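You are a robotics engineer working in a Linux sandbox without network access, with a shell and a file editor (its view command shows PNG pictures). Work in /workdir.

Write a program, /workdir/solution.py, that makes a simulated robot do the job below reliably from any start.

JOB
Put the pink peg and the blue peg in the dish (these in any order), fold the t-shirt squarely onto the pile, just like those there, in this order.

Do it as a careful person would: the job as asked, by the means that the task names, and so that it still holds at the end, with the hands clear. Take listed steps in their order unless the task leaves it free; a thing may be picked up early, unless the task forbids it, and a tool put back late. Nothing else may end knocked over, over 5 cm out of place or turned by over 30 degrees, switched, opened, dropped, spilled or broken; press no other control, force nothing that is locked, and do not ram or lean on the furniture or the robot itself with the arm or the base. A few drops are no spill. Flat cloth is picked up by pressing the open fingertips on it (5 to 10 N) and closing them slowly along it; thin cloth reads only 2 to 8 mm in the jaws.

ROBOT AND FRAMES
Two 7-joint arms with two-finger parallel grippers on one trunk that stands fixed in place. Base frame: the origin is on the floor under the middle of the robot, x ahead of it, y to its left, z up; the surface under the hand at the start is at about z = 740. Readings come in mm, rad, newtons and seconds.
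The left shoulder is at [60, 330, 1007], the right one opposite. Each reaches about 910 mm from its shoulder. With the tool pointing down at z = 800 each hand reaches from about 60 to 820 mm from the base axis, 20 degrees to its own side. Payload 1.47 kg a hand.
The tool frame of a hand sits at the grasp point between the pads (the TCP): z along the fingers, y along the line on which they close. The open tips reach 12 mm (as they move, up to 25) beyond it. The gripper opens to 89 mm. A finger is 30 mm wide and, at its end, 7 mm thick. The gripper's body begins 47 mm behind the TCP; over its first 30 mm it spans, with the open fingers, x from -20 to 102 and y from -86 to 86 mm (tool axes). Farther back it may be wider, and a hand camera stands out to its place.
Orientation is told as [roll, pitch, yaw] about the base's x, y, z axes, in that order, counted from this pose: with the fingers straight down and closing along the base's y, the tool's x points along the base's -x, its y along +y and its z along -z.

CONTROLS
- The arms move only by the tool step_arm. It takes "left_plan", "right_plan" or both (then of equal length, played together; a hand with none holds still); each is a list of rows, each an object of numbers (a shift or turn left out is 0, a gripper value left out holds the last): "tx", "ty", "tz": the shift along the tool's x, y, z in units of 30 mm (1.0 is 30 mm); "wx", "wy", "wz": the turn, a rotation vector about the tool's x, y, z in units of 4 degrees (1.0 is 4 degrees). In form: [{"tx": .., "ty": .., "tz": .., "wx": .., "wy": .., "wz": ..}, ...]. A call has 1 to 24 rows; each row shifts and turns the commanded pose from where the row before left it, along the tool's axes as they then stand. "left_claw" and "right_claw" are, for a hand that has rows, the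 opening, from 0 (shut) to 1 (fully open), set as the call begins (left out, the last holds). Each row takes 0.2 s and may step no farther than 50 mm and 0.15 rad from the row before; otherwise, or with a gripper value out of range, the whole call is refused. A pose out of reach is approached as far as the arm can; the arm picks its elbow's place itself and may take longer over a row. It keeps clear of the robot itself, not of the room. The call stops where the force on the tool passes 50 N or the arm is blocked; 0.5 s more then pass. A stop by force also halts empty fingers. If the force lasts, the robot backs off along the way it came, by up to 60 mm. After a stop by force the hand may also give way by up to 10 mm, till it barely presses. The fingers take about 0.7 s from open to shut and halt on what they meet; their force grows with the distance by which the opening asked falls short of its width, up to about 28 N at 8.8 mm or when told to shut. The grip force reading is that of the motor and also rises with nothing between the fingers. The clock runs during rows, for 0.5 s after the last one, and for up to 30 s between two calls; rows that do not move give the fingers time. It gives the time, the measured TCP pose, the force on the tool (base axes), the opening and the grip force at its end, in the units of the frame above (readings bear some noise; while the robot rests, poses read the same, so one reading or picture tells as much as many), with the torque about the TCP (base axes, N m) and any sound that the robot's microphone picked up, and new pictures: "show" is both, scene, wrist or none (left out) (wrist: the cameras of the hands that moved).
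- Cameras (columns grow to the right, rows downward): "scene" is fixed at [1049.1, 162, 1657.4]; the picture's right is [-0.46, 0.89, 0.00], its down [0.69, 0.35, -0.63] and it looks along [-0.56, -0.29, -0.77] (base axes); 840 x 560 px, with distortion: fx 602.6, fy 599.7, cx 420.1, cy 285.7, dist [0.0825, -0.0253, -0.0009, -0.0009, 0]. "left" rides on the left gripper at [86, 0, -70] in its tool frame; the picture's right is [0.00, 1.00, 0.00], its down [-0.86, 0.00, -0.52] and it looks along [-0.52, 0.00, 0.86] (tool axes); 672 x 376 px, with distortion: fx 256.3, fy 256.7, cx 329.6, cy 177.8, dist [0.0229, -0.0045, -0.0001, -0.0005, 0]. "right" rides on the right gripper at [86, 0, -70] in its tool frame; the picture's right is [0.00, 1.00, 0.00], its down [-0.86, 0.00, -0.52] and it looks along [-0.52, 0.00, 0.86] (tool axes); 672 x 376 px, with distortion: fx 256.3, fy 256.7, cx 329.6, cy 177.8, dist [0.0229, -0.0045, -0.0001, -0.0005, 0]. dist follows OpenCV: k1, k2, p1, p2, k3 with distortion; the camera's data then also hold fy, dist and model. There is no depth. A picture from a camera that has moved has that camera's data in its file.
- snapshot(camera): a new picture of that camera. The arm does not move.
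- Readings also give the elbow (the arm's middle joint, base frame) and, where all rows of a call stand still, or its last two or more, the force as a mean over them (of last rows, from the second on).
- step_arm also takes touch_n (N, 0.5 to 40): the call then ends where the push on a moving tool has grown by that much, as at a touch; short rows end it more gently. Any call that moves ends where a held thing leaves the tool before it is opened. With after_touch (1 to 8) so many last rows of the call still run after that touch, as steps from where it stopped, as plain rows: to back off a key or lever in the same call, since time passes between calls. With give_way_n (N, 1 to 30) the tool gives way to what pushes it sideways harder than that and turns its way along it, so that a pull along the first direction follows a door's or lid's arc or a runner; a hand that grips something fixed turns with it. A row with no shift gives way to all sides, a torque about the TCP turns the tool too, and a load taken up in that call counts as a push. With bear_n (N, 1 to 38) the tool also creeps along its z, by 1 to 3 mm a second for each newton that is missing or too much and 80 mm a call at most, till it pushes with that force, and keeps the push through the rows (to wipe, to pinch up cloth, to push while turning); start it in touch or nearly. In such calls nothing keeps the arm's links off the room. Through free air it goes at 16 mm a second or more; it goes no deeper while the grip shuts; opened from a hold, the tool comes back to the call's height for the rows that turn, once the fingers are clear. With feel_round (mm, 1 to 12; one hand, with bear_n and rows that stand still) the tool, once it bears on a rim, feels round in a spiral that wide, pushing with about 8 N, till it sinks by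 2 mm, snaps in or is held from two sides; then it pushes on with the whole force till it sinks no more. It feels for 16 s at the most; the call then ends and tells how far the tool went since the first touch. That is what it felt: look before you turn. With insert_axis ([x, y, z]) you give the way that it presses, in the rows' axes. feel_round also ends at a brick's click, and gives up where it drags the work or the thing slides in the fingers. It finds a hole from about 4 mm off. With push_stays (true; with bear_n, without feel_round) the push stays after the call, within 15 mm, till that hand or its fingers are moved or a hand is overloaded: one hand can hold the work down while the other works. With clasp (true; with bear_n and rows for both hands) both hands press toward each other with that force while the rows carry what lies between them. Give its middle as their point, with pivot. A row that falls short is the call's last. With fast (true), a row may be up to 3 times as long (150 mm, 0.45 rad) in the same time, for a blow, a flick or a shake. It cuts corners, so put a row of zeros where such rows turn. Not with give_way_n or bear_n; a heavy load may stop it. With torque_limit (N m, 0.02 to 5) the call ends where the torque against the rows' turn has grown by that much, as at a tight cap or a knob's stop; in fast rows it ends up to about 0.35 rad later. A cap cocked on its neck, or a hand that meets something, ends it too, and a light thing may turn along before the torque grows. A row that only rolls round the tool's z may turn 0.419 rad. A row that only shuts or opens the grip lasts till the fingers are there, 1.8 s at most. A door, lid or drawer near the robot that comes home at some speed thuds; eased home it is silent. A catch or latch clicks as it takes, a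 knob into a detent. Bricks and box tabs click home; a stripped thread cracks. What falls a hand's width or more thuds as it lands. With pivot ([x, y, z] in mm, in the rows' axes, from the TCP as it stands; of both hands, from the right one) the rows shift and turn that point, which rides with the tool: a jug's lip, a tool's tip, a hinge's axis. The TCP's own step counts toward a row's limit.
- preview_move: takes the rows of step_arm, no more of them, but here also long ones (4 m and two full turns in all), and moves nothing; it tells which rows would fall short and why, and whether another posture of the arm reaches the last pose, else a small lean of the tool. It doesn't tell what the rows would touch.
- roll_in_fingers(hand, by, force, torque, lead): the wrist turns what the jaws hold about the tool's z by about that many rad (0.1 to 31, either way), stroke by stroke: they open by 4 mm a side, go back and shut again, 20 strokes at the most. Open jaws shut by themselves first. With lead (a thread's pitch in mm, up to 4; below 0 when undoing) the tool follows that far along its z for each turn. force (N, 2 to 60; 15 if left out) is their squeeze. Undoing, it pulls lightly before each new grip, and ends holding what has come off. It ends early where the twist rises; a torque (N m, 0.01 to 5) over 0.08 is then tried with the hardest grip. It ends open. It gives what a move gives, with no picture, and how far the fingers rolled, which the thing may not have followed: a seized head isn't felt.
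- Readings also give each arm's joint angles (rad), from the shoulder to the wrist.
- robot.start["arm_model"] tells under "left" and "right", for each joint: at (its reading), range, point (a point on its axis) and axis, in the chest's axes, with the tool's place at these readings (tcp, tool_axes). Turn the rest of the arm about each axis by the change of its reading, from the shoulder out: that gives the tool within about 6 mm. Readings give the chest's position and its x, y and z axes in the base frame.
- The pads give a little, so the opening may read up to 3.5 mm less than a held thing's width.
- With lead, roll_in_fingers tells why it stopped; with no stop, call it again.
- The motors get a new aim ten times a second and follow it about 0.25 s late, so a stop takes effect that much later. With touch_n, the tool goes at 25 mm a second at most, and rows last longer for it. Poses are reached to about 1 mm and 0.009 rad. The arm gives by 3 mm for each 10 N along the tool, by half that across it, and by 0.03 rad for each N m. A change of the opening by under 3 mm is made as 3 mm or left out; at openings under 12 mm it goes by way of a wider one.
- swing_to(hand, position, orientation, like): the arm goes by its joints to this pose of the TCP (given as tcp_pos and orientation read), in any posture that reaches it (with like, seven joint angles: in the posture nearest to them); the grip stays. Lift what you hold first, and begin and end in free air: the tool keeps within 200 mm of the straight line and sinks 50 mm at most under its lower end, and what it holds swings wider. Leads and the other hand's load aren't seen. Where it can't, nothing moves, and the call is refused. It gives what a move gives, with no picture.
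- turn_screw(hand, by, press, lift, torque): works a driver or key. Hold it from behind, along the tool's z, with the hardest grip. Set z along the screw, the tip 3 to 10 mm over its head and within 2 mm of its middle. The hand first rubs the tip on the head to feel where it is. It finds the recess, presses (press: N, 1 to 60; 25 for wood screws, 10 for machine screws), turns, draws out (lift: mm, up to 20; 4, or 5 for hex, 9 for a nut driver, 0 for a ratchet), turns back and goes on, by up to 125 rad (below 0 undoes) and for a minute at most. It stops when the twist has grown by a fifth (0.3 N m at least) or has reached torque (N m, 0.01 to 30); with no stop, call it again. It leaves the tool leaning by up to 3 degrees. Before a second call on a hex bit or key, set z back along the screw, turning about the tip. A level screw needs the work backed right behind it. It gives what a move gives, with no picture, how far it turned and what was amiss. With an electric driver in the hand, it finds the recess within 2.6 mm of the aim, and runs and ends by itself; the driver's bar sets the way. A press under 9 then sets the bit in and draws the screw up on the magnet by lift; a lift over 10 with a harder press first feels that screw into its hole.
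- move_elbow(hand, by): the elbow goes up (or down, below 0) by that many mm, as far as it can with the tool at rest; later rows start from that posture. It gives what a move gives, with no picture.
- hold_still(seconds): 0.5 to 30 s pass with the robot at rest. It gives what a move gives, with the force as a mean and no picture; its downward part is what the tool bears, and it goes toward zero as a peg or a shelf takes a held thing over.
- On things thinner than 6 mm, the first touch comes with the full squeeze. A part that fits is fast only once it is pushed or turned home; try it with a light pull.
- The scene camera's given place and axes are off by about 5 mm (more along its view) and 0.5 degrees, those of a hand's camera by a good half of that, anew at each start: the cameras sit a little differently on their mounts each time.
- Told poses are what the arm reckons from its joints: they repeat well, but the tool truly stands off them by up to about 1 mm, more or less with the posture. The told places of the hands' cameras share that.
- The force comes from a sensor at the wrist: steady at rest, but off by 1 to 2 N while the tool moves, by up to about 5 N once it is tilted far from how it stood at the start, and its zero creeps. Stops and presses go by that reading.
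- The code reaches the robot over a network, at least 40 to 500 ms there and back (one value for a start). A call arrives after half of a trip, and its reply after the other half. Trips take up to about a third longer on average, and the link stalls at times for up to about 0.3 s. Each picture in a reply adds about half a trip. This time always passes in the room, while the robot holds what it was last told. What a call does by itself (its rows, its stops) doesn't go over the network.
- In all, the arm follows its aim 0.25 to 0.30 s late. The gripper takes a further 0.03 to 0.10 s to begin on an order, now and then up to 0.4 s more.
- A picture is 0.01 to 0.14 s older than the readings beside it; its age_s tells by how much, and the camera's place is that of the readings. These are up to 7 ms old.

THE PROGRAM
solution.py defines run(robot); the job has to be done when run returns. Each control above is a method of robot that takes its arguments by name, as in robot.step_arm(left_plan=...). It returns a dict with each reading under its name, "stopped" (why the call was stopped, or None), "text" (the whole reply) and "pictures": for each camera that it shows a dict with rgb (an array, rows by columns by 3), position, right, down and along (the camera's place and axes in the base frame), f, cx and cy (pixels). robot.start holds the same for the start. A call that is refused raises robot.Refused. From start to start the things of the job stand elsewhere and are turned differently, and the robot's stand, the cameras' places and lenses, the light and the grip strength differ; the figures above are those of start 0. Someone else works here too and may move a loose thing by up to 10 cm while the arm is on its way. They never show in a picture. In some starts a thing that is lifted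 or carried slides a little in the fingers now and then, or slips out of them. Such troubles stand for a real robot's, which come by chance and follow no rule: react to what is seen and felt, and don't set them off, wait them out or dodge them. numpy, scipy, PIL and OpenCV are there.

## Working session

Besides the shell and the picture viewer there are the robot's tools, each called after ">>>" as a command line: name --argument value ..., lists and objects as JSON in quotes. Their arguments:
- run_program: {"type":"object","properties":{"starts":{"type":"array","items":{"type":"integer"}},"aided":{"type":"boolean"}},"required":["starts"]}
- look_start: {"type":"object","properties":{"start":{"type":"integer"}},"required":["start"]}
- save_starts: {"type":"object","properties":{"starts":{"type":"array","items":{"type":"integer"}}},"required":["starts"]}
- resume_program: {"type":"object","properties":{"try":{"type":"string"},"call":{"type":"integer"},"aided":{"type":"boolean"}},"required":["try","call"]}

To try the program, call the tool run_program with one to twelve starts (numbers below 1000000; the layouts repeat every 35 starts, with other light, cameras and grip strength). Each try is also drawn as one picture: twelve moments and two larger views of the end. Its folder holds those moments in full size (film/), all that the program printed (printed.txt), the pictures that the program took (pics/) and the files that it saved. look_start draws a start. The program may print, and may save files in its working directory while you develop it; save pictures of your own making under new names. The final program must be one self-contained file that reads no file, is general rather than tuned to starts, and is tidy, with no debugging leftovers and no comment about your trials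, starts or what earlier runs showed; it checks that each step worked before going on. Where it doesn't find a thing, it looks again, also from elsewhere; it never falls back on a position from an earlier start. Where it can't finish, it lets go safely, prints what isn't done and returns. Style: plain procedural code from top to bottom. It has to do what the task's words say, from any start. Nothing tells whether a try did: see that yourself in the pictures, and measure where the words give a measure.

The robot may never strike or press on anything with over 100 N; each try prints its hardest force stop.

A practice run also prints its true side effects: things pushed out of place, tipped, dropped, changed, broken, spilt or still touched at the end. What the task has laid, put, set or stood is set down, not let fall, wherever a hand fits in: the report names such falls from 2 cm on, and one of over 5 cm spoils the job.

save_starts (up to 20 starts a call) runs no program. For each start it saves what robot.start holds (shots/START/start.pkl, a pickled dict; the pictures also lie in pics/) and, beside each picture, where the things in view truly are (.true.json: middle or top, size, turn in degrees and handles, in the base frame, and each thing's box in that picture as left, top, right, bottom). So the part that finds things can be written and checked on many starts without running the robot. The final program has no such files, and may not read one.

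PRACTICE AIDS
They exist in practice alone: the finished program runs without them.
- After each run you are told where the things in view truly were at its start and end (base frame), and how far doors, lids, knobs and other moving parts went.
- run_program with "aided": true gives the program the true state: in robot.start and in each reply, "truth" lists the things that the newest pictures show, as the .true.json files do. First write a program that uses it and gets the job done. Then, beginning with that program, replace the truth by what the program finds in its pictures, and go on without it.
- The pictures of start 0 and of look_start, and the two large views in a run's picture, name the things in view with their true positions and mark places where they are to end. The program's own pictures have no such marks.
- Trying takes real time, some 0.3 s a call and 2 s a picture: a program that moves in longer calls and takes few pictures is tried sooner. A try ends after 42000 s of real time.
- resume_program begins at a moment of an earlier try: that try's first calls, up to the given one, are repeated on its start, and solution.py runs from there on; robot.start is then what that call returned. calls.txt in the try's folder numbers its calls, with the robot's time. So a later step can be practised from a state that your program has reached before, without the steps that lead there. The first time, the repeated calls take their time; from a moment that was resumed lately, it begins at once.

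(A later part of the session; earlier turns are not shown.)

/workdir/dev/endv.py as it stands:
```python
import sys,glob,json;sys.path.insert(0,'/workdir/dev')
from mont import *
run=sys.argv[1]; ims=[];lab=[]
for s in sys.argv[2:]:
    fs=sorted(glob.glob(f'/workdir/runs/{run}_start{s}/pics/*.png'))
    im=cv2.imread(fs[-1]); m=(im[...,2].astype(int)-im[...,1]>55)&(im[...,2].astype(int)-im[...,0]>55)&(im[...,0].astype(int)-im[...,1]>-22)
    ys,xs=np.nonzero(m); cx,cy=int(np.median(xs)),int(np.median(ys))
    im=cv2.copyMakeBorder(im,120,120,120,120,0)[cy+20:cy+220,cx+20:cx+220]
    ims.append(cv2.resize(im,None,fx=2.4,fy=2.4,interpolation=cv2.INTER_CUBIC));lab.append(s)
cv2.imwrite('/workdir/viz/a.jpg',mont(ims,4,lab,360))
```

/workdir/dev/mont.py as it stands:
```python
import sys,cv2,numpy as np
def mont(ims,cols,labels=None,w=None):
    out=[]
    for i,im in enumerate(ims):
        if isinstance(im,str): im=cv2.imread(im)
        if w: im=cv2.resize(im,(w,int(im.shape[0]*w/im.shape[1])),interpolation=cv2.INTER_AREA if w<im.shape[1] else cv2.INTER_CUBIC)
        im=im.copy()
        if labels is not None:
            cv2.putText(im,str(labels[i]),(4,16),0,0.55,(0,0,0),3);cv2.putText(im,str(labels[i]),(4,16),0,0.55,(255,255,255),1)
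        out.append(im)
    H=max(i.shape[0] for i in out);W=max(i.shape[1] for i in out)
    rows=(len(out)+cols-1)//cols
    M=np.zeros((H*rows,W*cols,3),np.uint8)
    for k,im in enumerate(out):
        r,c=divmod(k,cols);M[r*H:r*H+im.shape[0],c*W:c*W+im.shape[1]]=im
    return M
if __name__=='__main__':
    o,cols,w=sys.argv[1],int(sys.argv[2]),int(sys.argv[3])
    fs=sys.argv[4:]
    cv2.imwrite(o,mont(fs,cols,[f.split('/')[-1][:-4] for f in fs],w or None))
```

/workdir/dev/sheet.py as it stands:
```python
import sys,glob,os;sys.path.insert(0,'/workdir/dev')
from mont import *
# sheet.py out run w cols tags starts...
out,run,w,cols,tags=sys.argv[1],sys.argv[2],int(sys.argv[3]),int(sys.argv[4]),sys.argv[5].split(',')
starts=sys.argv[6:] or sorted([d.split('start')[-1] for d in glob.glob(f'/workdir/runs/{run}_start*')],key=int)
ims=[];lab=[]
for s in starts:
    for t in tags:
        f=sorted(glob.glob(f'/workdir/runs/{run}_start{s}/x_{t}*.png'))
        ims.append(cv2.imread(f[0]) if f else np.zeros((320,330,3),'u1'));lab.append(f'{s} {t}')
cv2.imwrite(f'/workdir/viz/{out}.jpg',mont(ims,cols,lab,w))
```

>>> run_program --starts '[1053,1060,1075,1077,1064,1059,1081,1080,1023,1048,1015,1032]' --aided true

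```text
start 1053: the program ran to its end; ended at 322 s after 187 calls; force stops 0; side effects: none; picture: runs/019_start1053/film.png
truly, at the start (base frame, mm): pink peg middle [293.0, 204.0, 754.0], turned -101.0 degrees; line dish top [533.0, 175.0, 744.0], turned -61.0 degrees; blue peg middle [361.0, 191.0, 754.0], turned -101.0 degrees; red t-shirt middle [682.0, -564.0, 772.0], its own corners (two of the hem, then the upper outer ends) [[611.0, -598.0, 741.0], [675.0, -563.0, 741.0], [766.0, -637.0, 741.0], [603.0, -514.0, 741.0]], the middle of its top edge [769.0, -553.0, 745.0], 20% lying open; dish middle [533.0, 175.0, 760.0], turned -61.0 degrees; folded yellow t-shirt middle [384.0, -492.0, 771.0], turned -95.0 degrees; folded blue t-shirt middle [394.0, -494.0, 750.0], turned -98.0 degrees; wooden mat middle [327.0, 198.0, 743.0], turned -101.0 degrees
truly, at the end (base frame, mm): pink peg middle [519.0, 166.0, 752.0], turned -60.0 degrees; line dish top [533.0, 175.0, 744.0], turned -61.0 degrees; blue peg middle [542.0, 178.0, 752.0], turned -62.0 degrees; red t-shirt middle [376.0, -490.0, 798.0], its own corners (two of the hem, then the upper outer ends) [[471.0, -445.0, 786.0], [436.0, -519.0, 790.0], [387.0, -547.0, 799.0], [386.0, -430.0, 806.0]], the middle of its top edge [493.0, -501.0, 783.0], 27% lying open; folded yellow t-shirt middle [384.0, -492.0, 771.0], turned -95.0 degrees; folded blue t-shirt middle [394.0, -494.0, 750.0], turned -98.0 degrees

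start 1060: the program ran to its end; ended at 370 s after 188 calls; force stops 0; side effects: none; picture: runs/019_start1060/film.png
truly, at the start (base frame, mm): pink peg middle [299.0, 188.0, 754.0], turned -61.0 degrees; line dish top [531.0, 236.0, 744.0], turned -104.0 degrees; blue peg middle [360.0, 222.0, 754.0], turned -61.0 degrees; red t-shirt middle [706.0, -523.0, 772.0], its own corners (two of the hem, then the upper outer ends) [[628.0, -509.0, 741.0], [701.0, -518.0, 741.0], [731.0, -631.0, 741.0], [672.0, -436.0, 741.0]], the middle of its top edge [782.0, -566.0, 745.0], 21% lying open; dish middle [531.0, 236.0, 760.0], turned -104.0 degrees; wooden mat middle [329.0, 205.0, 743.0], turned -61.0 degrees; folded yellow t-shirt middle [387.0, -454.0, 771.0], turned -108.0 degrees; folded blue t-shirt middle [396.0, -453.0, 750.0], turned -110.0 degrees
truly, at the end (base frame, mm): pink peg middle [519.0, 239.0, 752.0], turned 76.0 degrees; line dish top [533.0, 236.0, 744.0], turned -104.0 degrees; blue peg middle [549.0, 231.0, 752.0], turned 76.0 degrees; red t-shirt middle [371.0, -445.0, 797.0], its own corners (two of the hem, then the upper outer ends) [[457.0, -425.0, 793.0], [450.0, -495.0, 794.0], [370.0, -507.0, 800.0], [382.0, -409.0, 804.0]], the middle of its top edge [480.0, -482.0, 783.0], 27% lying open; folded yellow t-shirt middle [387.0, -454.0, 771.0], turned -108.0 degrees; folded blue t-shirt middle [396.0, -453.0, 750.0], turned -110.0 degrees

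start 1075: the program ran to its end; ended at 409 s after 207 calls; force stops 0; side effects: none; picture: runs/019_start1075/film.png
truly, at the start (base frame, mm): pink peg middle [319.0, 396.0, 754.0], turned -96.0 degrees; line dish top [551.0, 416.0, 744.0], turned -69.0 degrees; blue peg middle [388.0, 389.0, 754.0], turned -96.0 degrees; red t-shirt middle [739.0, -283.0, 772.0], its own corners (two of the hem, then the upper outer ends) [[664.0, -259.0, 741.0], [734.0, -278.0, 741.0], [750.0, -393.0, 741.0], [716.0, -192.0, 741.0]], the middle of its top edge [809.0, -335.0, 745.0], 21% lying open; folded yellow t-shirt middle [354.0, -176.0, 771.0], turned -102.0 degrees; folded blue t-shirt middle [364.0, -177.0, 750.0], turned -105.0 degrees; wooden mat middle [354.0, 393.0, 743.0], turned -96.0 degrees; dish middle [551.0, 416.0, 760.0], turned -69.0 degrees
truly, at the end (base frame, mm): pink peg middle [536.0, 408.0, 752.0], turned 110.0 degrees; line dish top [550.0, 416.0, 744.0], turned -69.0 degrees; blue peg middle [565.0, 420.0, 752.0], turned 110.0 degrees; red t-shirt middle [350.0, -179.0, 797.0], its own corners (two of the hem, then the upper outer ends) [[439.0, -102.0, 795.0], [420.0, -239.0, 789.0], [384.0, -236.0, 794.0], [362.0, -163.0, 795.0]], the middle of its top edge [469.0, -198.0, 780.0], 28% lying open; wooden mat middle [354.0, 393.0, 743.0], turned -96.0 degrees; dish middle [550.0, 416.0, 760.0], turned -69.0 degrees

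start 1077: the program ran to its end; ended at 363 s after 190 calls; force stops 0; side effects: none; picture: runs/019_start1077/film.png
truly, at the start (base frame, mm): pink peg middle [310.0, 332.0, 754.0], turned -44.0 degrees; line dish top [511.0, 389.0, 744.0], turned -93.0 degrees; blue peg middle [358.0, 383.0, 754.0], turned -44.0 degrees; red t-shirt middle [634.0, -376.0, 772.0], its own corners (two of the hem, then the upper outer ends) [[554.0, -377.0, 741.0], [627.0, -372.0, 741.0], [679.0, -476.0, 741.0], [582.0, -296.0, 741.0]], the middle of its top edge [716.0, -402.0, 745.0], 20% lying open; folded yellow t-shirt middle [349.0, -295.0, 771.0], turned -97.0 degrees; folded blue t-shirt middle [359.0, -298.0, 750.0], turned -99.0 degrees; wooden mat middle [334.0, 357.0, 743.0], turned -44.0 degrees; dish middle [511.0, 389.0, 760.0], turned -93.0 degrees
truly, at the end (base frame, mm): pink peg middle [495.0, 390.0, 752.0], turned 88.0 degrees; line dish top [511.0, 389.0, 744.0], turned -93.0 degrees; blue peg middle [524.0, 389.0, 752.0], turned 87.0 degrees; red t-shirt middle [335.0, -292.0, 797.0], its own corners (two of the hem, then the upper outer ends) [[420.0, -242.0, 787.0], [407.0, -346.0, 789.0], [347.0, -367.0, 791.0], [344.0, -286.0, 790.0]], the middle of its top edge [455.0, -300.0, 783.0], 28% lying open; dish middle [511.0, 389.0, 760.0], turned -93.0 degrees; wooden mat middle [334.0, 357.0, 743.0], turned -44.0 degrees

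start 1064: the program ran to its end; ended at 403 s after 211 calls; force stops 0; side effects: none; picture: runs/019_start1064/film.png
truly, at the start (base frame, mm): pink peg middle [273.0, 164.0, 754.0], turned -114.0 degrees; line dish top [486.0, 82.0, 744.0], turned -98.0 degrees; blue peg middle [337.0, 135.0, 754.0], turned -114.0 degrees; red t-shirt middle [720.0, -598.0, 772.0], its own corners (two of the hem, then the upper outer ends) [[642.0, -616.0, 741.0], [712.0, -596.0, 741.0], [785.0, -687.0, 741.0], [653.0, -531.0, 741.0]], the middle of its top edge [806.0, -607.0, 745.0], 21% lying open; dish middle [486.0, 82.0, 760.0], turned -98.0 degrees; wooden mat middle [305.0, 150.0, 743.0], turned -114.0 degrees; folded yellow t-shirt middle [352.0, -591.0, 771.0], turned -103.0 degrees; folded blue t-shirt middle [362.0, -592.0, 750.0], turned -105.0 degrees
truly, at the end (base frame, mm): pink peg middle [471.0, 85.0, 752.0], turned -99.0 degrees; line dish top [486.0, 82.0, 744.0], turned -98.0 degrees; blue peg middle [502.0, 79.0, 752.0], turned -97.0 degrees; red t-shirt middle [348.0, -593.0, 798.0], its own corners (two of the hem, then the upper outer ends) [[426.0, -561.0, 789.0], [410.0, -642.0, 786.0], [358.0, -651.0, 802.0], [356.0, -570.0, 800.0]], the middle of its top edge [463.0, -632.0, 782.0], 28% lying open; folded yellow t-shirt middle [353.0, -593.0, 771.0], turned -104.0 degrees; folded blue t-shirt middle [361.0, -599.0, 750.0], turned -103.0 degrees

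start 1059: the program ran to its end; ended at 365 s after 188 calls; force stops 0; side effects: none; picture: runs/019_start1059/film.png
truly, at the start (base frame, mm): pink peg middle [340.0, 196.0, 754.0], turned 135.0 degrees; line dish top [536.0, 128.0, 744.0], turned -94.0 degrees; blue peg middle [291.0, 146.0, 754.0], turned 135.0 degrees; red t-shirt middle [628.0, -569.0, 772.0], its own corners (two of the hem, then the upper outer ends) [[549.0, -576.0, 741.0], [621.0, -566.0, 741.0], [679.0, -667.0, 741.0], [572.0, -494.0, 741.0]], the middle of its top edge [712.0, -590.0, 745.0], 21% lying open; dish middle [536.0, 128.0, 760.0], turned -94.0 degrees; folded yellow t-shirt middle [386.0, -486.0, 771.0], turned -95.0 degrees; folded blue t-shirt middle [395.0, -488.0, 750.0], turned -98.0 degrees; wooden mat middle [316.0, 171.0, 743.0], turned 135.0 degrees
truly, at the end (base frame, mm): pink peg middle [523.0, 129.0, 752.0], turned 86.0 degrees; line dish top [537.0, 128.0, 744.0], turned -94.0 degrees; blue peg middle [552.0, 125.0, 752.0], turned 87.0 degrees; red t-shirt middle [375.0, -481.0, 798.0], its own corners (two of the hem, then the upper outer ends) [[444.0, -453.0, 797.0], [462.0, -544.0, 791.0], [385.0, -521.0, 790.0], [379.0, -448.0, 806.0]], the middle of its top edge [484.0, -504.0, 783.0], 27% lying open; folded yellow t-shirt middle [386.0, -486.0, 771.0], turned -95.0 degrees; folded blue t-shirt middle [395.0, -488.0, 750.0], turned -98.0 degrees

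start 1081: the program ran to its end; ended at 343 s after 189 calls; force stops 0; side effects: none; picture: runs/019_start1081/film.png
truly, at the start (base frame, mm): pink peg middle [295.0, 736.0, 754.0], turned -85.0 degrees; line dish top [521.0, 771.0, 744.0], turned -91.0 degrees; blue peg middle [365.0, 743.0, 754.0], turned -85.0 degrees; red t-shirt middle [666.0, 8.0, 772.0], its own corners (two of the hem, then the upper outer ends) [[590.0, 30.0, 741.0], [661.0, 13.0, 741.0], [679.0, -102.0, 741.0], [641.0, 99.0, 741.0]], the middle of its top edge [737.0, -42.0, 745.0], 21% lying open; folded yellow t-shirt middle [378.0, 53.0, 771.0], turned -114.0 degrees; folded blue t-shirt middle [387.0, 58.0, 750.0], turned -117.0 degrees; wooden mat middle [330.0, 740.0, 743.0], turned -85.0 degrees
truly, at the end (base frame, mm): pink peg middle [502.0, 773.0, 752.0], turned -89.0 degrees; line dish top [519.0, 771.0, 744.0], turned -91.0 degrees; blue peg middle [533.0, 772.0, 752.0], turned -90.0 degrees; red t-shirt middle [365.0, 58.0, 797.0], its own corners (two of the hem, then the upper outer ends) [[448.0, 66.0, 791.0], [421.0, 6.0, 789.0], [383.0, -25.0, 792.0], [368.0, 89.0, 796.0]], the middle of its top edge [481.0, 15.0, 783.0], 28% lying open; wooden mat middle [330.0, 740.0, 743.0], turned -85.0 degrees; dish middle [519.0, 771.0, 760.0], turned -91.0 degrees

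start 1080: the program ran to its end; ended at 318 s after 190 calls; force stops 0; side effects: none; picture: runs/019_start1080/film.png
truly, at the start (base frame, mm): pink peg middle [327.0, 242.0, 754.0], turned -61.0 degrees; line dish top [561.0, 275.0, 744.0], turned -113.0 degrees; blue peg middle [388.0, 276.0, 754.0], turned -61.0 degrees; red t-shirt middle [698.0, -401.0, 772.0], its own corners (two of the hem, then the upper outer ends) [[627.0, -436.0, 741.0], [691.0, -400.0, 741.0], [782.0, -473.0, 741.0], [618.0, -351.0, 741.0]], the middle of its top edge [784.0, -390.0, 745.0], 21% lying open; folded yellow t-shirt middle [433.0, -355.0, 771.0], turned -116.0 degrees; folded blue t-shirt middle [442.0, -351.0, 750.0], turned -119.0 degrees; wooden mat middle [357.0, 259.0, 743.0], turned -61.0 degrees; dish middle [561.0, 275.0, 760.0], turned -113.0 degrees
truly, at the end (base frame, mm): pink peg middle [546.0, 285.0, 752.0], turned 67.0 degrees; line dish top [560.0, 275.0, 744.0], turned -113.0 degrees; blue peg middle [573.0, 273.0, 752.0], turned 67.0 degrees; red t-shirt middle [421.0, -350.0, 796.0], its own corners (two of the hem, then the upper outer ends) [[542.0, -331.0, 791.0], [482.0, -407.0, 803.0], [416.0, -418.0, 793.0], [437.0, -338.0, 798.0]], the middle of its top edge [521.0, -393.0, 783.0], 27% lying open; folded yellow t-shirt middle [433.0, -355.0, 771.0], turned -116.0 degrees; folded blue t-shirt middle [442.0, -351.0, 750.0], turned -119.0 degrees

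start 1023: the program ran to its end; ended at 416 s after 213 calls; force stops 0; side effects: none; picture: runs/019_start1023/film.png
truly, at the start (base frame, mm): pink peg middle [322.0, 750.0, 754.0], turned -61.0 degrees; line dish top [526.0, 791.0, 744.0], turned -88.0 degrees; blue peg middle [383.0, 784.0, 754.0], turned -61.0 degrees; red t-shirt middle [693.0, -12.0, 772.0], its own corners (two of the hem, then the upper outer ends) [[615.0, -27.0, 741.0], [686.0, -10.0, 741.0], [755.0, -104.0, 741.0], [628.0, 57.0, 741.0]], the middle of its top edge [779.0, -24.0, 745.0], 21% lying open; folded yellow t-shirt middle [388.0, 10.0, 771.0], turned -74.0 degrees; folded blue t-shirt middle [397.0, 22.0, 750.0], turned -77.0 degrees; wooden mat middle [353.0, 767.0, 743.0], turned -61.0 degrees
truly, at the end (base frame, mm): pink peg middle [512.0, 792.0, 752.0], turned -88.0 degrees; line dish top [527.0, 791.0, 744.0], turned -88.0 degrees; blue peg middle [542.0, 793.0, 752.0], turned -87.0 degrees; red t-shirt middle [387.0, 8.0, 796.0], its own corners (two of the hem, then the upper outer ends) [[457.0, 87.0, 786.0], [479.0, -25.0, 793.0], [435.0, -31.0, 795.0], [448.0, 17.0, 802.0]], the middle of its top edge [498.0, 39.0, 786.0], 29% lying open; wooden mat middle [353.0, 768.0, 743.0], turned -61.0 degrees; dish middle [527.0, 791.0, 760.0], turned -88.0 degrees

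start 1048: the program ran to its end; ended at 371 s after 207 calls; force stops 0; side effects: none; picture: runs/019_start1048/film.png
truly, at the start (base frame, mm): pink peg middle [279.0, 323.0, 754.0], turned -116.0 degrees; line dish top [490.0, 335.0, 744.0], turned -95.0 degrees; blue peg middle [342.0, 293.0, 754.0], turned -116.0 degrees; red t-shirt middle [730.0, -404.0, 772.0], its own corners (two of the hem, then the upper outer ends) [[654.0, -425.0, 741.0], [723.0, -402.0, 741.0], [799.0, -490.0, 741.0], [660.0, -340.0, 741.0]], the middle of its top edge [817.0, -408.0, 745.0], 20% lying open; folded yellow t-shirt middle [375.0, -276.0, 771.0], turned -110.0 degrees; folded blue t-shirt middle [384.0, -272.0, 750.0], turned -113.0 degrees; dish middle [490.0, 335.0, 760.0], turned -95.0 degrees; wooden mat middle [311.0, 308.0, 743.0], turned -116.0 degrees
truly, at the end (base frame, mm): pink peg middle [474.0, 336.0, 752.0], turned -95.0 degrees; line dish top [490.0, 335.0, 744.0], turned -95.0 degrees; blue peg middle [505.0, 334.0, 752.0], turned -92.0 degrees; red t-shirt middle [384.0, -282.0, 794.0], its own corners (two of the hem, then the upper outer ends) [[466.0, -282.0, 792.0], [410.0, -391.0, 782.0], [464.0, -322.0, 782.0], [391.0, -239.0, 800.0]], the middle of its top edge [499.0, -299.0, 779.0], 32% lying open; dish middle [490.0, 335.0, 760.0], turned -95.0 degrees

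start 1015: the program ran to its end; ended at 402 s after 208 calls; force stops 0; side effects: none; picture: runs/019_start1015/film.png
truly, at the start (base frame, mm): pink peg middle [292.0, 283.0, 754.0], turned -133.0 degrees; line dish top [521.0, 309.0, 744.0], turned -58.0 degrees; blue peg middle [343.0, 236.0, 754.0], turned -133.0 degrees; red t-shirt middle [714.0, -459.0, 772.0], its own corners (two of the hem, then the upper outer ends) [[644.0, -495.0, 741.0], [706.0, -458.0, 741.0], [799.0, -529.0, 741.0], [633.0, -411.0, 741.0]], the middle of its top edge [800.0, -446.0, 745.0], 21% lying open; folded yellow t-shirt middle [353.0, -369.0, 771.0], turned -82.0 degrees; folded blue t-shirt middle [364.0, -359.0, 750.0], turned -85.0 degrees; wooden mat middle [318.0, 259.0, 743.0], turned -133.0 degrees; dish middle [521.0, 309.0, 760.0], turned -58.0 degrees
truly, at the end (base frame, mm): pink peg middle [507.0, 301.0, 752.0], turned 121.0 degrees; line dish top [521.0, 309.0, 744.0], turned -58.0 degrees; blue peg middle [532.0, 316.0, 752.0], turned 122.0 degrees; red t-shirt middle [346.0, -370.0, 797.0], its own corners (two of the hem, then the upper outer ends) [[404.0, -323.0, 788.0], [398.0, -400.0, 787.0], [369.0, -403.0, 801.0], [342.0, -347.0, 800.0]], the middle of its top edge [469.0, -356.0, 780.0], 29% lying open; folded yellow t-shirt middle [353.0, -369.0, 771.0], turned -82.0 degrees; folded blue t-shirt middle [364.0, -359.0, 750.0], turned -85.0 degrees

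start 1032: the program ran to its end; ended at 363 s after 216 calls; force stops 0; side effects: none; picture: runs/019_start1032/film.png
truly, at the start (base frame, mm): pink peg middle [335.0, 261.0, 754.0], turned 120.0 degrees; line dish top [546.0, 217.0, 744.0], turned -64.0 degrees; blue peg middle [274.0, 226.0, 754.0], turned 120.0 degrees; red t-shirt middle [722.0, -566.0, 772.0], its own corners (two of the hem, then the upper outer ends) [[647.0, -541.0, 741.0], [717.0, -561.0, 741.0], [731.0, -676.0, 741.0], [700.0, -475.0, 741.0]], the middle of its top edge [792.0, -619.0, 745.0], 20% lying open; dish middle [546.0, 217.0, 760.0], turned -64.0 degrees; wooden mat middle [305.0, 244.0, 743.0], turned 120.0 degrees; folded yellow t-shirt middle [335.0, -476.0, 771.0], turned -94.0 degrees; folded blue t-shirt middle [345.0, -477.0, 750.0], turned -97.0 degrees
truly, at the end (base frame, mm): pink peg middle [532.0, 208.0, 752.0], turned 115.0 degrees; line dish top [546.0, 217.0, 744.0], turned -64.0 degrees; blue peg middle [560.0, 221.0, 752.0], turned 117.0 degrees; red t-shirt middle [334.0, -478.0, 797.0], its own corners (two of the hem, then the upper outer ends) [[406.0, -447.0, 788.0], [408.0, -500.0, 790.0], [372.0, -526.0, 797.0], [367.0, -484.0, 801.0]], the middle of its top edge [449.0, -481.0, 782.0], 28% lying open; folded yellow t-shirt middle [335.0, -476.0, 771.0], turned -94.0 degrees; folded blue t-shirt middle [345.0, -477.0, 750.0], turned -97.0 degrees
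```

```bash
cd /workdir; grep -h -E "END|REFUSED|SHORT" runs/019_start*/log.txt | cut -c1-220 | head -0; for s in 1053 1060 1075 1077 1064 1059 1081 1080 1023 1048 1015 1032; do echo == $s; cat runs/019_start$s/printed.txt; grep -E "END|REFUSED" runs/019_start$s/log.txt | cut -c1-200; done; rm -f viz/a.jpg; python dev/endv.py 019 1053 1060 1075 1077 1064 1059 1081 1080 1023 1048 1015 1032
```

```text
== 1053
END [-110.6, -89.7] [120.2, 88.2] [-83, -86, -85, -87, -88, -87, -88, -89] [87, 86, 85, 86, 87, 87, 88, 85] 822.0 [384.0, -492.0, 771.0] -95.0
== 1060
END [-118.0, -90.0] [115.8, 102.9] [-87, -89, -90, -88, -85, -84, -82, -80] [90, 91, 97, 100, 99, 102, 101, 99] 820.0 [387.0, -454.0, 771.0] -108.0
== 1075
END [-104.3, -97.9] [125.9, 100.6] [-93, -92, -95, -97, -97, -97, -97, -95] [80, 80, 86, 88, 88, 92, 99, 100] 821.0 [354.0, -176.0, 771.0] -102.0
== 1077
END [-117.5, -90.7] [120.6, 102.9] [-88, -90, -88, -88, -90, -88, -88, -86] [88, 88, 92, 94, 100, 102, 100, 100] 822.0 [349.0, -296.0, 771.0] -96.0
== 1064
END [-111.4, -97.6] [129.4, 100.0] [-89, -91, -92, -93, -95, -95, -96, -95] [88, 91, 95, 96, 98, 99, 95, 93] 821.0 [381.0, -456.0, 771.0] -102.0
END [-109.9, -101.0] [130.6, 96.1] [-93, -95, -96, -96, -98, -99, -100, -99] [83, 86, 89, 92, 94, 96, 91, 89] 821.0 [353.0, -593.0, 771.0] -104.0
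== 1059
END [-113.7, -87.5] [113.7, 95.3] [-82, -85, -85, -86, -86, -87, -87, -86] [94, 93, 91, 92, 94, 95, 93, 90] 821.0 [386.0, -486.0, 771.0] -95.0
== 1081
END [-115.1, -94.1] [123.2, 93.6] [-94, -93, -92, -92, -92, -91, -92, -89] [92, 87, 86, 87, 88, 90, 91, 90] 818.0 [378.0, 53.0, 771.0] -114.0
== 1080
END [-115.3, -96.4] [112.1, 99.6] [-93, -94, -93, -93, -92, -92, -91, -90] [81, 88, 90, 92, 94, 96, 97, 98] 815.0 [433.0, -355.0, 771.0] -116.0
== 1023
END [-103.3, -104.4] [125.8, 95.7] [-95, -95, -97, -97, -99, -101, -104, -102] [86, 89, 88, 90, 91, 93, 95, 94] 819.0 [388.0, 10.0, 771.0] -74.0
END [-106.2, -102.2] [123.3, 101.1] [-89, -91, -91, -94, -97, -99, -101, -100] [88, 89, 90, 92, 95, 98, 99, 101] 818.0 [388.0, 10.0, 771.0] -74.0
== 1048
END [-102.6, -119.8] [124.6, 103.7] [-83, -97, -106, -113, -119, -117, -113, -111] [93, 95, 97, 99, 100, 102, 102, 103] 818.0 [378.0, -278.0, 771.0] -112.0
END [-102.6, -119.4] [124.6, 104.1] [-83, -97, -106, -113, -119, -116, -113, -111] [94, 96, 97, 99, 100, 102, 102, 103] 818.0 [378.0, -278.0, 771.0] -112.0
== 1015
END [-109.8, -92.9] [125.8, 104.0] [-88, -86, -87, -90, -91, -92, -90, -89] [96, 94, 97, 98, 101, 101, 102, 103] 822.0 [353.0, -369.0, 771.0] -82.0
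END [-111.4, -102.3] [128.1, 95.7] [-86, -88, -91, -94, -97, -101, -101, -100] [91, 92, 93, 92, 93, 93, 94, 95] 821.0 [353.0, -369.0, 771.0] -82.0
== 1032
END [-110.9, -88.3] [121.8, 103.8] [-86, -87, -87, -86, -87, -86, -85, -84] [85, 90, 93, 96, 100, 103, 98, 97] 820.0 [335.0, -476.0, 771.0] -94.0
END [-105.0, -94.1] [121.9, 101.1] [-88, -91, -92, -92, -93, -92, -93, -92] [83, 84, 89, 90, 90, 95, 100, 99] 821.0 [335.0, -476.0, 771.0] -94.0
```

View /workdir/viz/a.jpg

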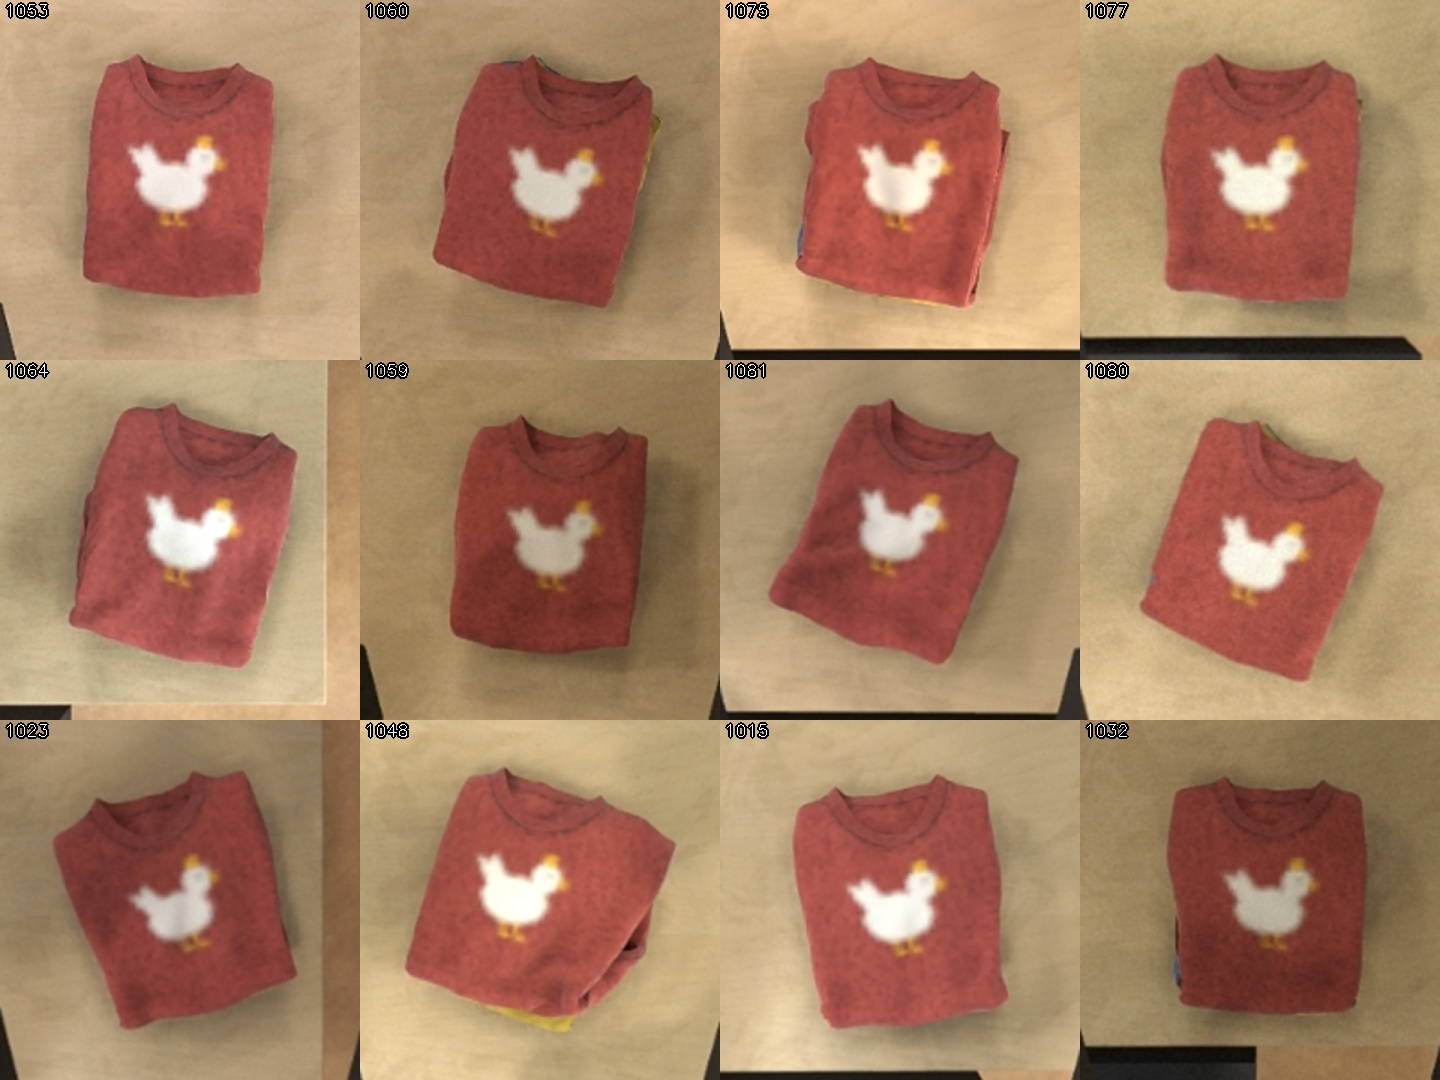

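```bash
cd /workdir; grep -v -E "^#[0-9]+ (snap|swin)" runs/019_start1048/log.txt | awk '/FLAT/{f=1} f' | cut -c1-230 | tail -95; rm -f viz/a.jpg; python dev/sheet.py a 019 360 4 flat,sider2,sider3,sidel2,sidel3,fold,pile 1048; ls runs/019_start1048
```

```text
#97 step t=153.0 real=9 l [631, 186, 779, 79, 0, 0] F[0.0, 0.0, -0.2] w40.1 r [575, -77, 779, -101, 0, 0] F[-0.2, 0.3, -0.2] w39.5  
#98 step t=154.7 real=31 l [630, 187, 767, 79, 0, 0] F[0.4, 0.1, 1.4] w40.1 stopped in row 5 (left hand): the force on the tool changed by as much as was asked; the commanded p 
#99 step t=156.3 real=35 r [576, -77, 767, -101, 0, 0] F[-0.3, 0.2, 1.2] w39.5 stopped in row 5 (right hand): the force on the tool changed by as much as was asked; the commanded  
#100 step t=157.3 real=20 l [631, 187, 766, 79, 0, 0] F[-0.2, 0.2, 3.0] w40.1 r [576, -77, 766, -101, 0, 0] F[-1.0, -0.2, 3.8] w40.1  
#101 step t=158.6 real=36 l [631, 187, 767, 79, 0, 0] F[-1.0, 0.1, 4.3] w2.5 r [576, -76, 767, -101, 0, 0] F[-1.3, 0.3, 4.6] w2.5  
#102 step t=162.3 real=90 l [399, 236, 1214, 79, -7, 2] F[-0.1, 0.4, -0.8] w2.5 r [342, -33, 1212, -101, 0, 0] F[-0.2, 0.4, -0.6] w2.5  
#103 step t=167.8 real=115 l [658, 264, 774, 105, 0, 0] F[-0.2, -0.2, -0.4] w2.5 r [726, -5, 777, -75, 9, 4] F[-0.4, 0.2, 0.1] w2.5  
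#104 step t=169.1 real=22 l [658, 264, 775, 105, 0, 0] F[-0.4, 0.2, -0.3] w33.6 r [726, -4, 777, -75, 9, 4] F[-0.3, 0.2, 0.2] w33.6  
#105 step t=171.5 real=19 l [683, 270, 894, 105, 0, 0] F[-0.2, 0.0, -0.2] w33.6 r [752, 2, 896, -75, 16, 8] F[-0.5, 0.0, 0.0] w33.6  
#108 step t=178.9 real=2 l [434, 80, 1220, 0, 31, 0] F[0.3, -0.5, -0.2] w88.7  
LOOK flat 4 [[662, 289, 746], [753, -22, 744], [463, -161, 744], [376, 207, 748]] [304, 19, 742] 0.9 774.0
HEM [712.0, 133.0] 15.5 313.5 3.7 [315.9, 314.5, 316.5]
FLAT [712.8, 130.0] 14.5 425.6 [320.2, 318.7, 317.3, 317.7, 317.3, 314.8, 313.8, 315.8]
HEM [712.0, 133.0] 15.5 313.5 3.7 [315.9, 314.5, 316.5]
NECK [-212.0, 45.5] [-211.8, -55.8] -201.6
NECK [-212.0, 45.5] [-211.8, -55.8] -201.6
#112 step t=187.1 real=8 r [474, -155, 790, 15, 0, 0] F[-0.2, 0.2, 0.1] w23.6  
#113 step t=189.2 real=36 r [474, -156, 769, 15, 0, 0] F[-0.3, 0.0, 1.7] w23.6 stopped in row 7 (right hand): the force on the tool changed by as much as was asked; the commanded  
#114 step t=190.1 real=20 r [474, -156, 768, 15, 0, 0] F[-0.5, -0.2, 4.6] w23.6  
#115 step t=191.3 real=29 r [474, -155, 768, 15, 0, 0] F[-0.5, 0.6, 3.6] w2.9  
#116 step t=194.8 real=69 r [422, 33, 821, 15, 0, 0] F[-0.2, 0.2, 0.2] w2.9  
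LOOK held 5 [[663, 288, 745], [721, -29, 749], [413, 30, 794], [376, 207, 748]] [305, 18, 742] 0.8 808.0
HELD -1 [101, 102, 103, 104, 104, 103, 102, 103, 103, 102, 103, 103, 102]
#118 step t=196.3 real=25 r [412, 76, 785, 15, 0, 0] F[0.3, -0.2, 0.2] w2.9  
#119 step t=197.6 real=28 r [411, 76, 784, 15, 0, 0] F[-0.3, 0.2, 0.2] w30.0  
#120 step t=200.1 real=40 r [408, 87, 903, 15, 0, 0] F[-0.3, 0.2, 0.0] w30.0  
LOOK sider2 6 [[664, 287, 745], [703, -32, 749], [408, 84, 758], [376, 207, 748]] [304, 19, 742] 0.8 774.0
SIDE -1 2 True [-93.1, 214.3] [507.9, 75.3] 14.8 [117, 193, 196, 161, 160, 159, 157] [86, 89, 89, 91, 102, 116, 143] 774.0
#126 step t=215.0 real=21 r [703, -18, 790, 15, 5, 1] F[-0.5, 0.1, 0.0] w23.9  
#127 step t=217.2 real=34 r [704, -20, 770, 15, 5, 1] F[-0.2, 0.3, 2.1] w23.9 stopped in row 7 (right hand): the force on the tool changed by as much as was asked; the commanded  
#128 step t=218.1 real=17 r [704, -20, 769, 15, 5, 1] F[0.2, 0.4, 3.2] w23.9  
#129 step t=219.8 real=30 r [704, -20, 769, 15, 5, 1] F[-1.5, 0.0, 3.8] w2.9  
#130 step t=222.7 real=54 r [694, 104, 778, 15, 14, 10] F[-0.7, 0.1, 0.1] w2.5  
#131 step t=224.7 real=32 r [694, 104, 776, 15, 14, 10] F[-0.7, 0.3, 0.2] w29.6  
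#132 step t=226.6 real=18 r [692, 114, 896, 15, 16, 11] F[-0.7, -0.2, 0.2] w29.6  
LOOK sider3 7 [[671, 288, 742], [703, 102, 756], [408, 90, 755], [376, 207, 748]] [306, 18, 742] 0.7 774.0
SIDE -1 3 True [166.6, 142.5] [507.8, 75.6] 15.7 [114, 193, 198, 161, 160, 158, 157] [85, 88, 89, 90, 87, 85, 81] 774.0
#137 step t=236.8 real=9 l [373, 241, 790, 16, 0, 0] F[0.0, -0.3, -0.1] w23.9  
#138 step t=238.7 real=37 l [375, 241, 771, 16, 0, 0] F[-0.2, -0.4, 0.6] w23.9 stopped in row 6 (left hand): the force on the tool changed by as much as was asked; the commanded p 
#139 step t=239.6 real=19 l [375, 240, 771, 16, 0, 0] F[-1.0, -0.4, 5.1] w23.9  
#140 step t=240.7 real=29 l [376, 240, 770, 16, 0, 0] F[0.6, 0.3, 4.6] w3.2  
#141 step t=244.0 real=75 l [420, 76, 818, 16, 0, 0] F[-0.3, -0.1, -0.1] w3.2  
LOOK held 8 [[641, 276, 742], [702, 103, 756], [409, 88, 751], [410, 81, 766]] [307, 20, 742] 0.6 802.0
HELD 1 [88, 89, 89, 89, 89, 89, 89, 88, 88, 89, 88, 88, 88]
#143 step t=245.6 real=38 l [425, 61, 784, 16, 0, 0] F[0.1, 0.1, 0.4] w3.2  
#144 step t=246.9 real=32 l [425, 61, 784, 16, 0, 0] F[0.1, 0.0, 0.1] w30.4  
#145 step t=249.4 real=31 l [427, 50, 902, 16, 0, 0] F[-0.1, -0.2, 0.1] w30.4  
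#147 step t=252.2 real=2 l [443, 76, 1220, 0, 31, 0] F[0.2, -0.5, 0.3] w88.7  
LOOK sidel2 9 [[638, 273, 742], [702, 103, 756], [409, 90, 752], [414, 77, 761]] [307, 20, 742] 0.6 778.0
SIDE 1 2 True [-83.8, 195.3] [507.8, 75.6] 15.7 [87, 91, 89, 91, 92, 111, 149] [84, 88, 89, 90, 87, 85, 80] 778.0
#150 step t=257.7 real=5 l [645, 264, 789, 16, 0, 0] F[0.1, 0.1, -0.1] w23.9  
#151 step t=259.8 real=29 l [646, 263, 768, 16, 0, 0] F[0.0, -0.3, 1.5] w23.9 stopped in row 7 (left hand): the force on the tool changed by as much as was asked; the commanded p 
#152 step t=260.7 real=17 l [646, 262, 768, 16, 0, 0] F[0.4, 0.3, 3.3] w23.9  
#153 step t=262.4 real=35 l [646, 261, 767, 16, 0, 0] F[0.1, -0.6, 3.6] w1.5  
#154 step t=264.7 real=49 l [703, 149, 774, 16, 0, 0] F[-0.3, 0.2, 0.1] w1.5  
#155 step t=265.8 real=22 l [703, 149, 774, 16, 0, 0] F[-0.1, 0.2, 0.0] w29.6  
#156 step t=267.6 real=22 l [706, 139, 893, 16, 0, 0] F[-0.2, 0.0, 0.1] w29.6  
#158 step t=271.3 real=2 l [443, 75, 1220, 0, 31, 0] F[0.1, -0.5, 0.0] w88.7  
LOOK sidel3 10 [[701, 154, 749], [704, 102, 755], [409, 90, 752], [414, 78, 761]] [307, 20, 742] 0.5 778.0
SIDE 1 3 True [182.9, 142.5] [508.1, 74.8] 15.7 [88, 92, 90, 91, 92, 93, 92] [84, 88, 89, 90, 87, 85, 81] 778.0
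STRIP [508.0, 75.1] 14.9 -211.2 226.1 94.8 -77.5 [215.1, 216.0]
#162 step t=279.6 real=4 l [697, 201, 789, 105, 0, 0] F[0.0, -0.1, 0.0] w44.5 r [727, 69, 790, -115, 11, 23] F[-0.9, 0.1, -0.1] w43.5  
#163 step t=281.7 real=25 l [698, 201, 768, 105, 0, 0] F[0.1, -0.3, 1.6] w44.5 stopped in row 7 (left hand): the force on the tool changed by as much as was asked; the commanded p 
#164 step t=283.7 real=35 r [727, 68, 772, -115, 11, 23] F[-0.6, 0.4, 1.4] w43.5 stopped in row 6 (right hand): the force on the tool changed by as much as was asked; the commanded  
#165 step t=284.6 real=16 l [698, 201, 768, 105, 0, 0] F[-0.1, -0.1, 2.8] w44.5 r [727, 68, 772, -115, 11, 23] F[-0.7, 0.3, 2.7] w43.5  
#166 step t=285.9 real=33 l [698, 200, 769, 105, 0, -1] F[-0.3, -0.7, 4.1] w3.2 r [727, 69, 773, -115, 11, 23] F[-1.9, 0.7, 4.5] w3.2  
#167 step t=290.2 real=113 l [333, 94, 778, 105, 0, 0] F[0.7, -1.1, 2.3] w3.2 r [366, -31, 781, -115, 0, 0] F[0.3, 0.9, 2.0] w3.2  
#168 step t=291.3 real=38 l [334, 96, 777, 105, 0, 0] F[0.0, -0.3, 0.5] w34.0 r [365, -32, 780, -115, 0, 0] F[-0.8, 0.1, 1.0] w34.0  
#169 step t=293.2 real=36 l [309, 88, 897, 105, 0, 0] F[0.0, -0.1, -0.2] w34.4 r [341, -38, 899, -115, 0, 0] F[-0.4, -0.3, 0.0] w34.0  
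#172 step t=301.3 real=2 l [366, 55, 1220, 0, 31, 0] F[0.3, -0.2, 0.1] w88.7  
LOOK fold 11 [[322, 49, 744], [316, -4, 747], [422, 89, 752], [423, 76, 762]] [312, 37, 742] 0.3 783.0
#176 step t=308.0 real=3 r [312, -274, 1219, 0, 31, 0] F[-0.6, -0.2, 0.3] w88.3  
PACKET [513.6, 52.9] 4.7 214.0 [186.7, 188.7, 189.0, 186.9, 176.6] PILE [380.1, -276.6] -21.4 [378.0, -278.0, 771.0] -112.0 slant 27.5
#182 step t=317.8 real=6 l [507, 103, 810, 95, 1, -11] F[0.3, 0.2, 0.6] w44.1 r [512, 3, 811, -85, -1, 11] F[-0.6, 0.1, 0.5] w44.1  
#183 step t=320.5 real=56 l [506, 102, 774, 95, 1, -11] F[-0.3, 0.1, 2.0] w44.1 stopped in row 10 (left hand): the force on the tool changed by as much as was asked; the commanded  
#184 step t=323.1 real=74 r [513, 3, 775, -85, -1, 11] F[-0.5, 0.0, 2.2] w44.1 stopped in row 10 (right hand): the force on the tool changed by as much as was asked; the commanded 
#185 step t=324.1 real=28 l [506, 103, 773, 95, 1, -11] F[0.1, -0.1, 4.3] w44.5 r [512, 2, 775, -85, -1, 11] F[0.0, 0.3, 3.3] w44.1  
#186 step t=325.4 real=50 l [507, 102, 775, 95, 1, -11] F[0.2, -0.7, 5.0] w6.1 r [513, 3, 776, -85, -1, 11] F[-0.4, 0.0, 5.8] w2.9  
#187 step t=326.7 real=43 l [486, 105, 834, 95, 2, -17] F[-0.1, -0.2, 0.0] w5.5 r [495, -2, 834, -85, -1, 17] F[-0.7, 0.4, -0.3] w2.9  
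#188 step t=329.0 real=63 l [417, 99, 1068, 95, 1, -17] F[0.0, -0.4, 0.2] w5.5 r [427, -9, 1069, -85, -2, 17] F[-0.7, 0.6, -0.5] w2.9  
#189 step t=333.2 real=113 l [519, -270, 1053, 69, 4, -30] F[0.0, -0.4, 0.0] w5.5 r [482, -374, 1052, -112, 6, 16] F[-0.6, 0.4, -0.3] w2.9  
#191 step t=337.6 real=167 l [323, -197, 828, 68, -6, -16] F[0.8, -0.4, 1.7] w5.5 r [291, -295, 827, -111, -8, 13] F[-0.5, 0.2, -0.1] w2.5  
#192 step t=338.9 real=43 l [322, -197, 828, 68, -6, -16] F[0.0, 0.1, 0.2] w43.5 r [291, -295, 827, -111, -8, 13] F[-0.8, 0.3, 0.0] w43.5  
#193 step t=340.8 real=34 l [298, -187, 946, 68, -6, -16] F[-0.3, -0.1, 0.4] w43.5 r [266, -285, 946, -111, -8, 13] F[-0.6, 0.0, -0.1] w44.1  
#196 step t=349.0 real=3 r [315, -277, 1140, 0, 31, 0] F[-1.0, 0.0, 0.1] w88.7  
LOOK pile 12 [[466, -282, 792], [410, -391, 782], [464, -322, 782], [391, -239, 800]] [499, -299, 779] 0.3 818.0
END [-102.6, -119.8] [124.6, 103.7] [-83, -97, -106, -113, -119, -117, -113, -111] [93, 95, 97, 99, 100, 102, 102, 103] 818.0 [378.0, -278.0, 771.0] -112.0
PACKET [378.2, -281.5] -21.5 205.6 [191.3, 212.8, 219.9, 215.8, 193.1] PILE [380.1, -276.6] -21.4 [378.0, -278.0, 771.0] -112.0 slant 27.5
#200 step t=357.1 real=2 l [335, -194, 904, 72, -7, -10] F[28.8, -3.7, -4.0] w43.5  
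   SHORT left [313.1, -201.6, 905.0, 68.5, -4.0, -10.2] [335.0, -194.3, 904.4, 72.1, -6.7, -9.9] [0.956, 0.403, 0.08, 1.726, 0.197, 0.935, 2.176]
#201 step t=358.4 real=3 l [333, -195, 905, 72, -7, -10] F[29.3, -4.5, -3.9] w43.5 r [284, -290, 903, -108, 1, -11] F[-29.7, 4.8, 4.0] w44.1  
#202 step t=360.1 real=3 l [332, -191, 1024, 74, -9, -10] F[40.1, -7.9, 0.1] w43.5 r [290, -289, 1023, -107, 3, -12] F[-40.7, 7.3, -0.8] w44.1  
#205 step t=368.7 real=3 r [316, -277, 1140, 0, 31, 0] F[-0.7, 0.1, 0.0] w88.7  
LOOK pile 13 [[466, -282, 792], [410, -391, 782], [464, -322, 782], [391, -239, 800]] [499, -299, 779] 0.3 818.0
END [-102.6, -119.4] [124.6, 104.1] [-83, -97, -106, -113, -119, -116, -113, -111] [94, 96, 97, 99, 100, 102, 102, 103] 818.0 [378.0, -278.0, 771.0] -112.0
calls.txt
film
film.png
log.txt
pics
printed.txt
solution.py
x_F_03.png
x_drag_02.png
x_flat_04.png
x_fold_11.png
x_heap_01.png
x_held_05.png
x_held_08.png
x_pile_12.png
x_pile_13.png
x_sidel2_09.png
x_sidel3_10.png
x_sider2_06.png
x_sider3_07.png
y_hang.png
```

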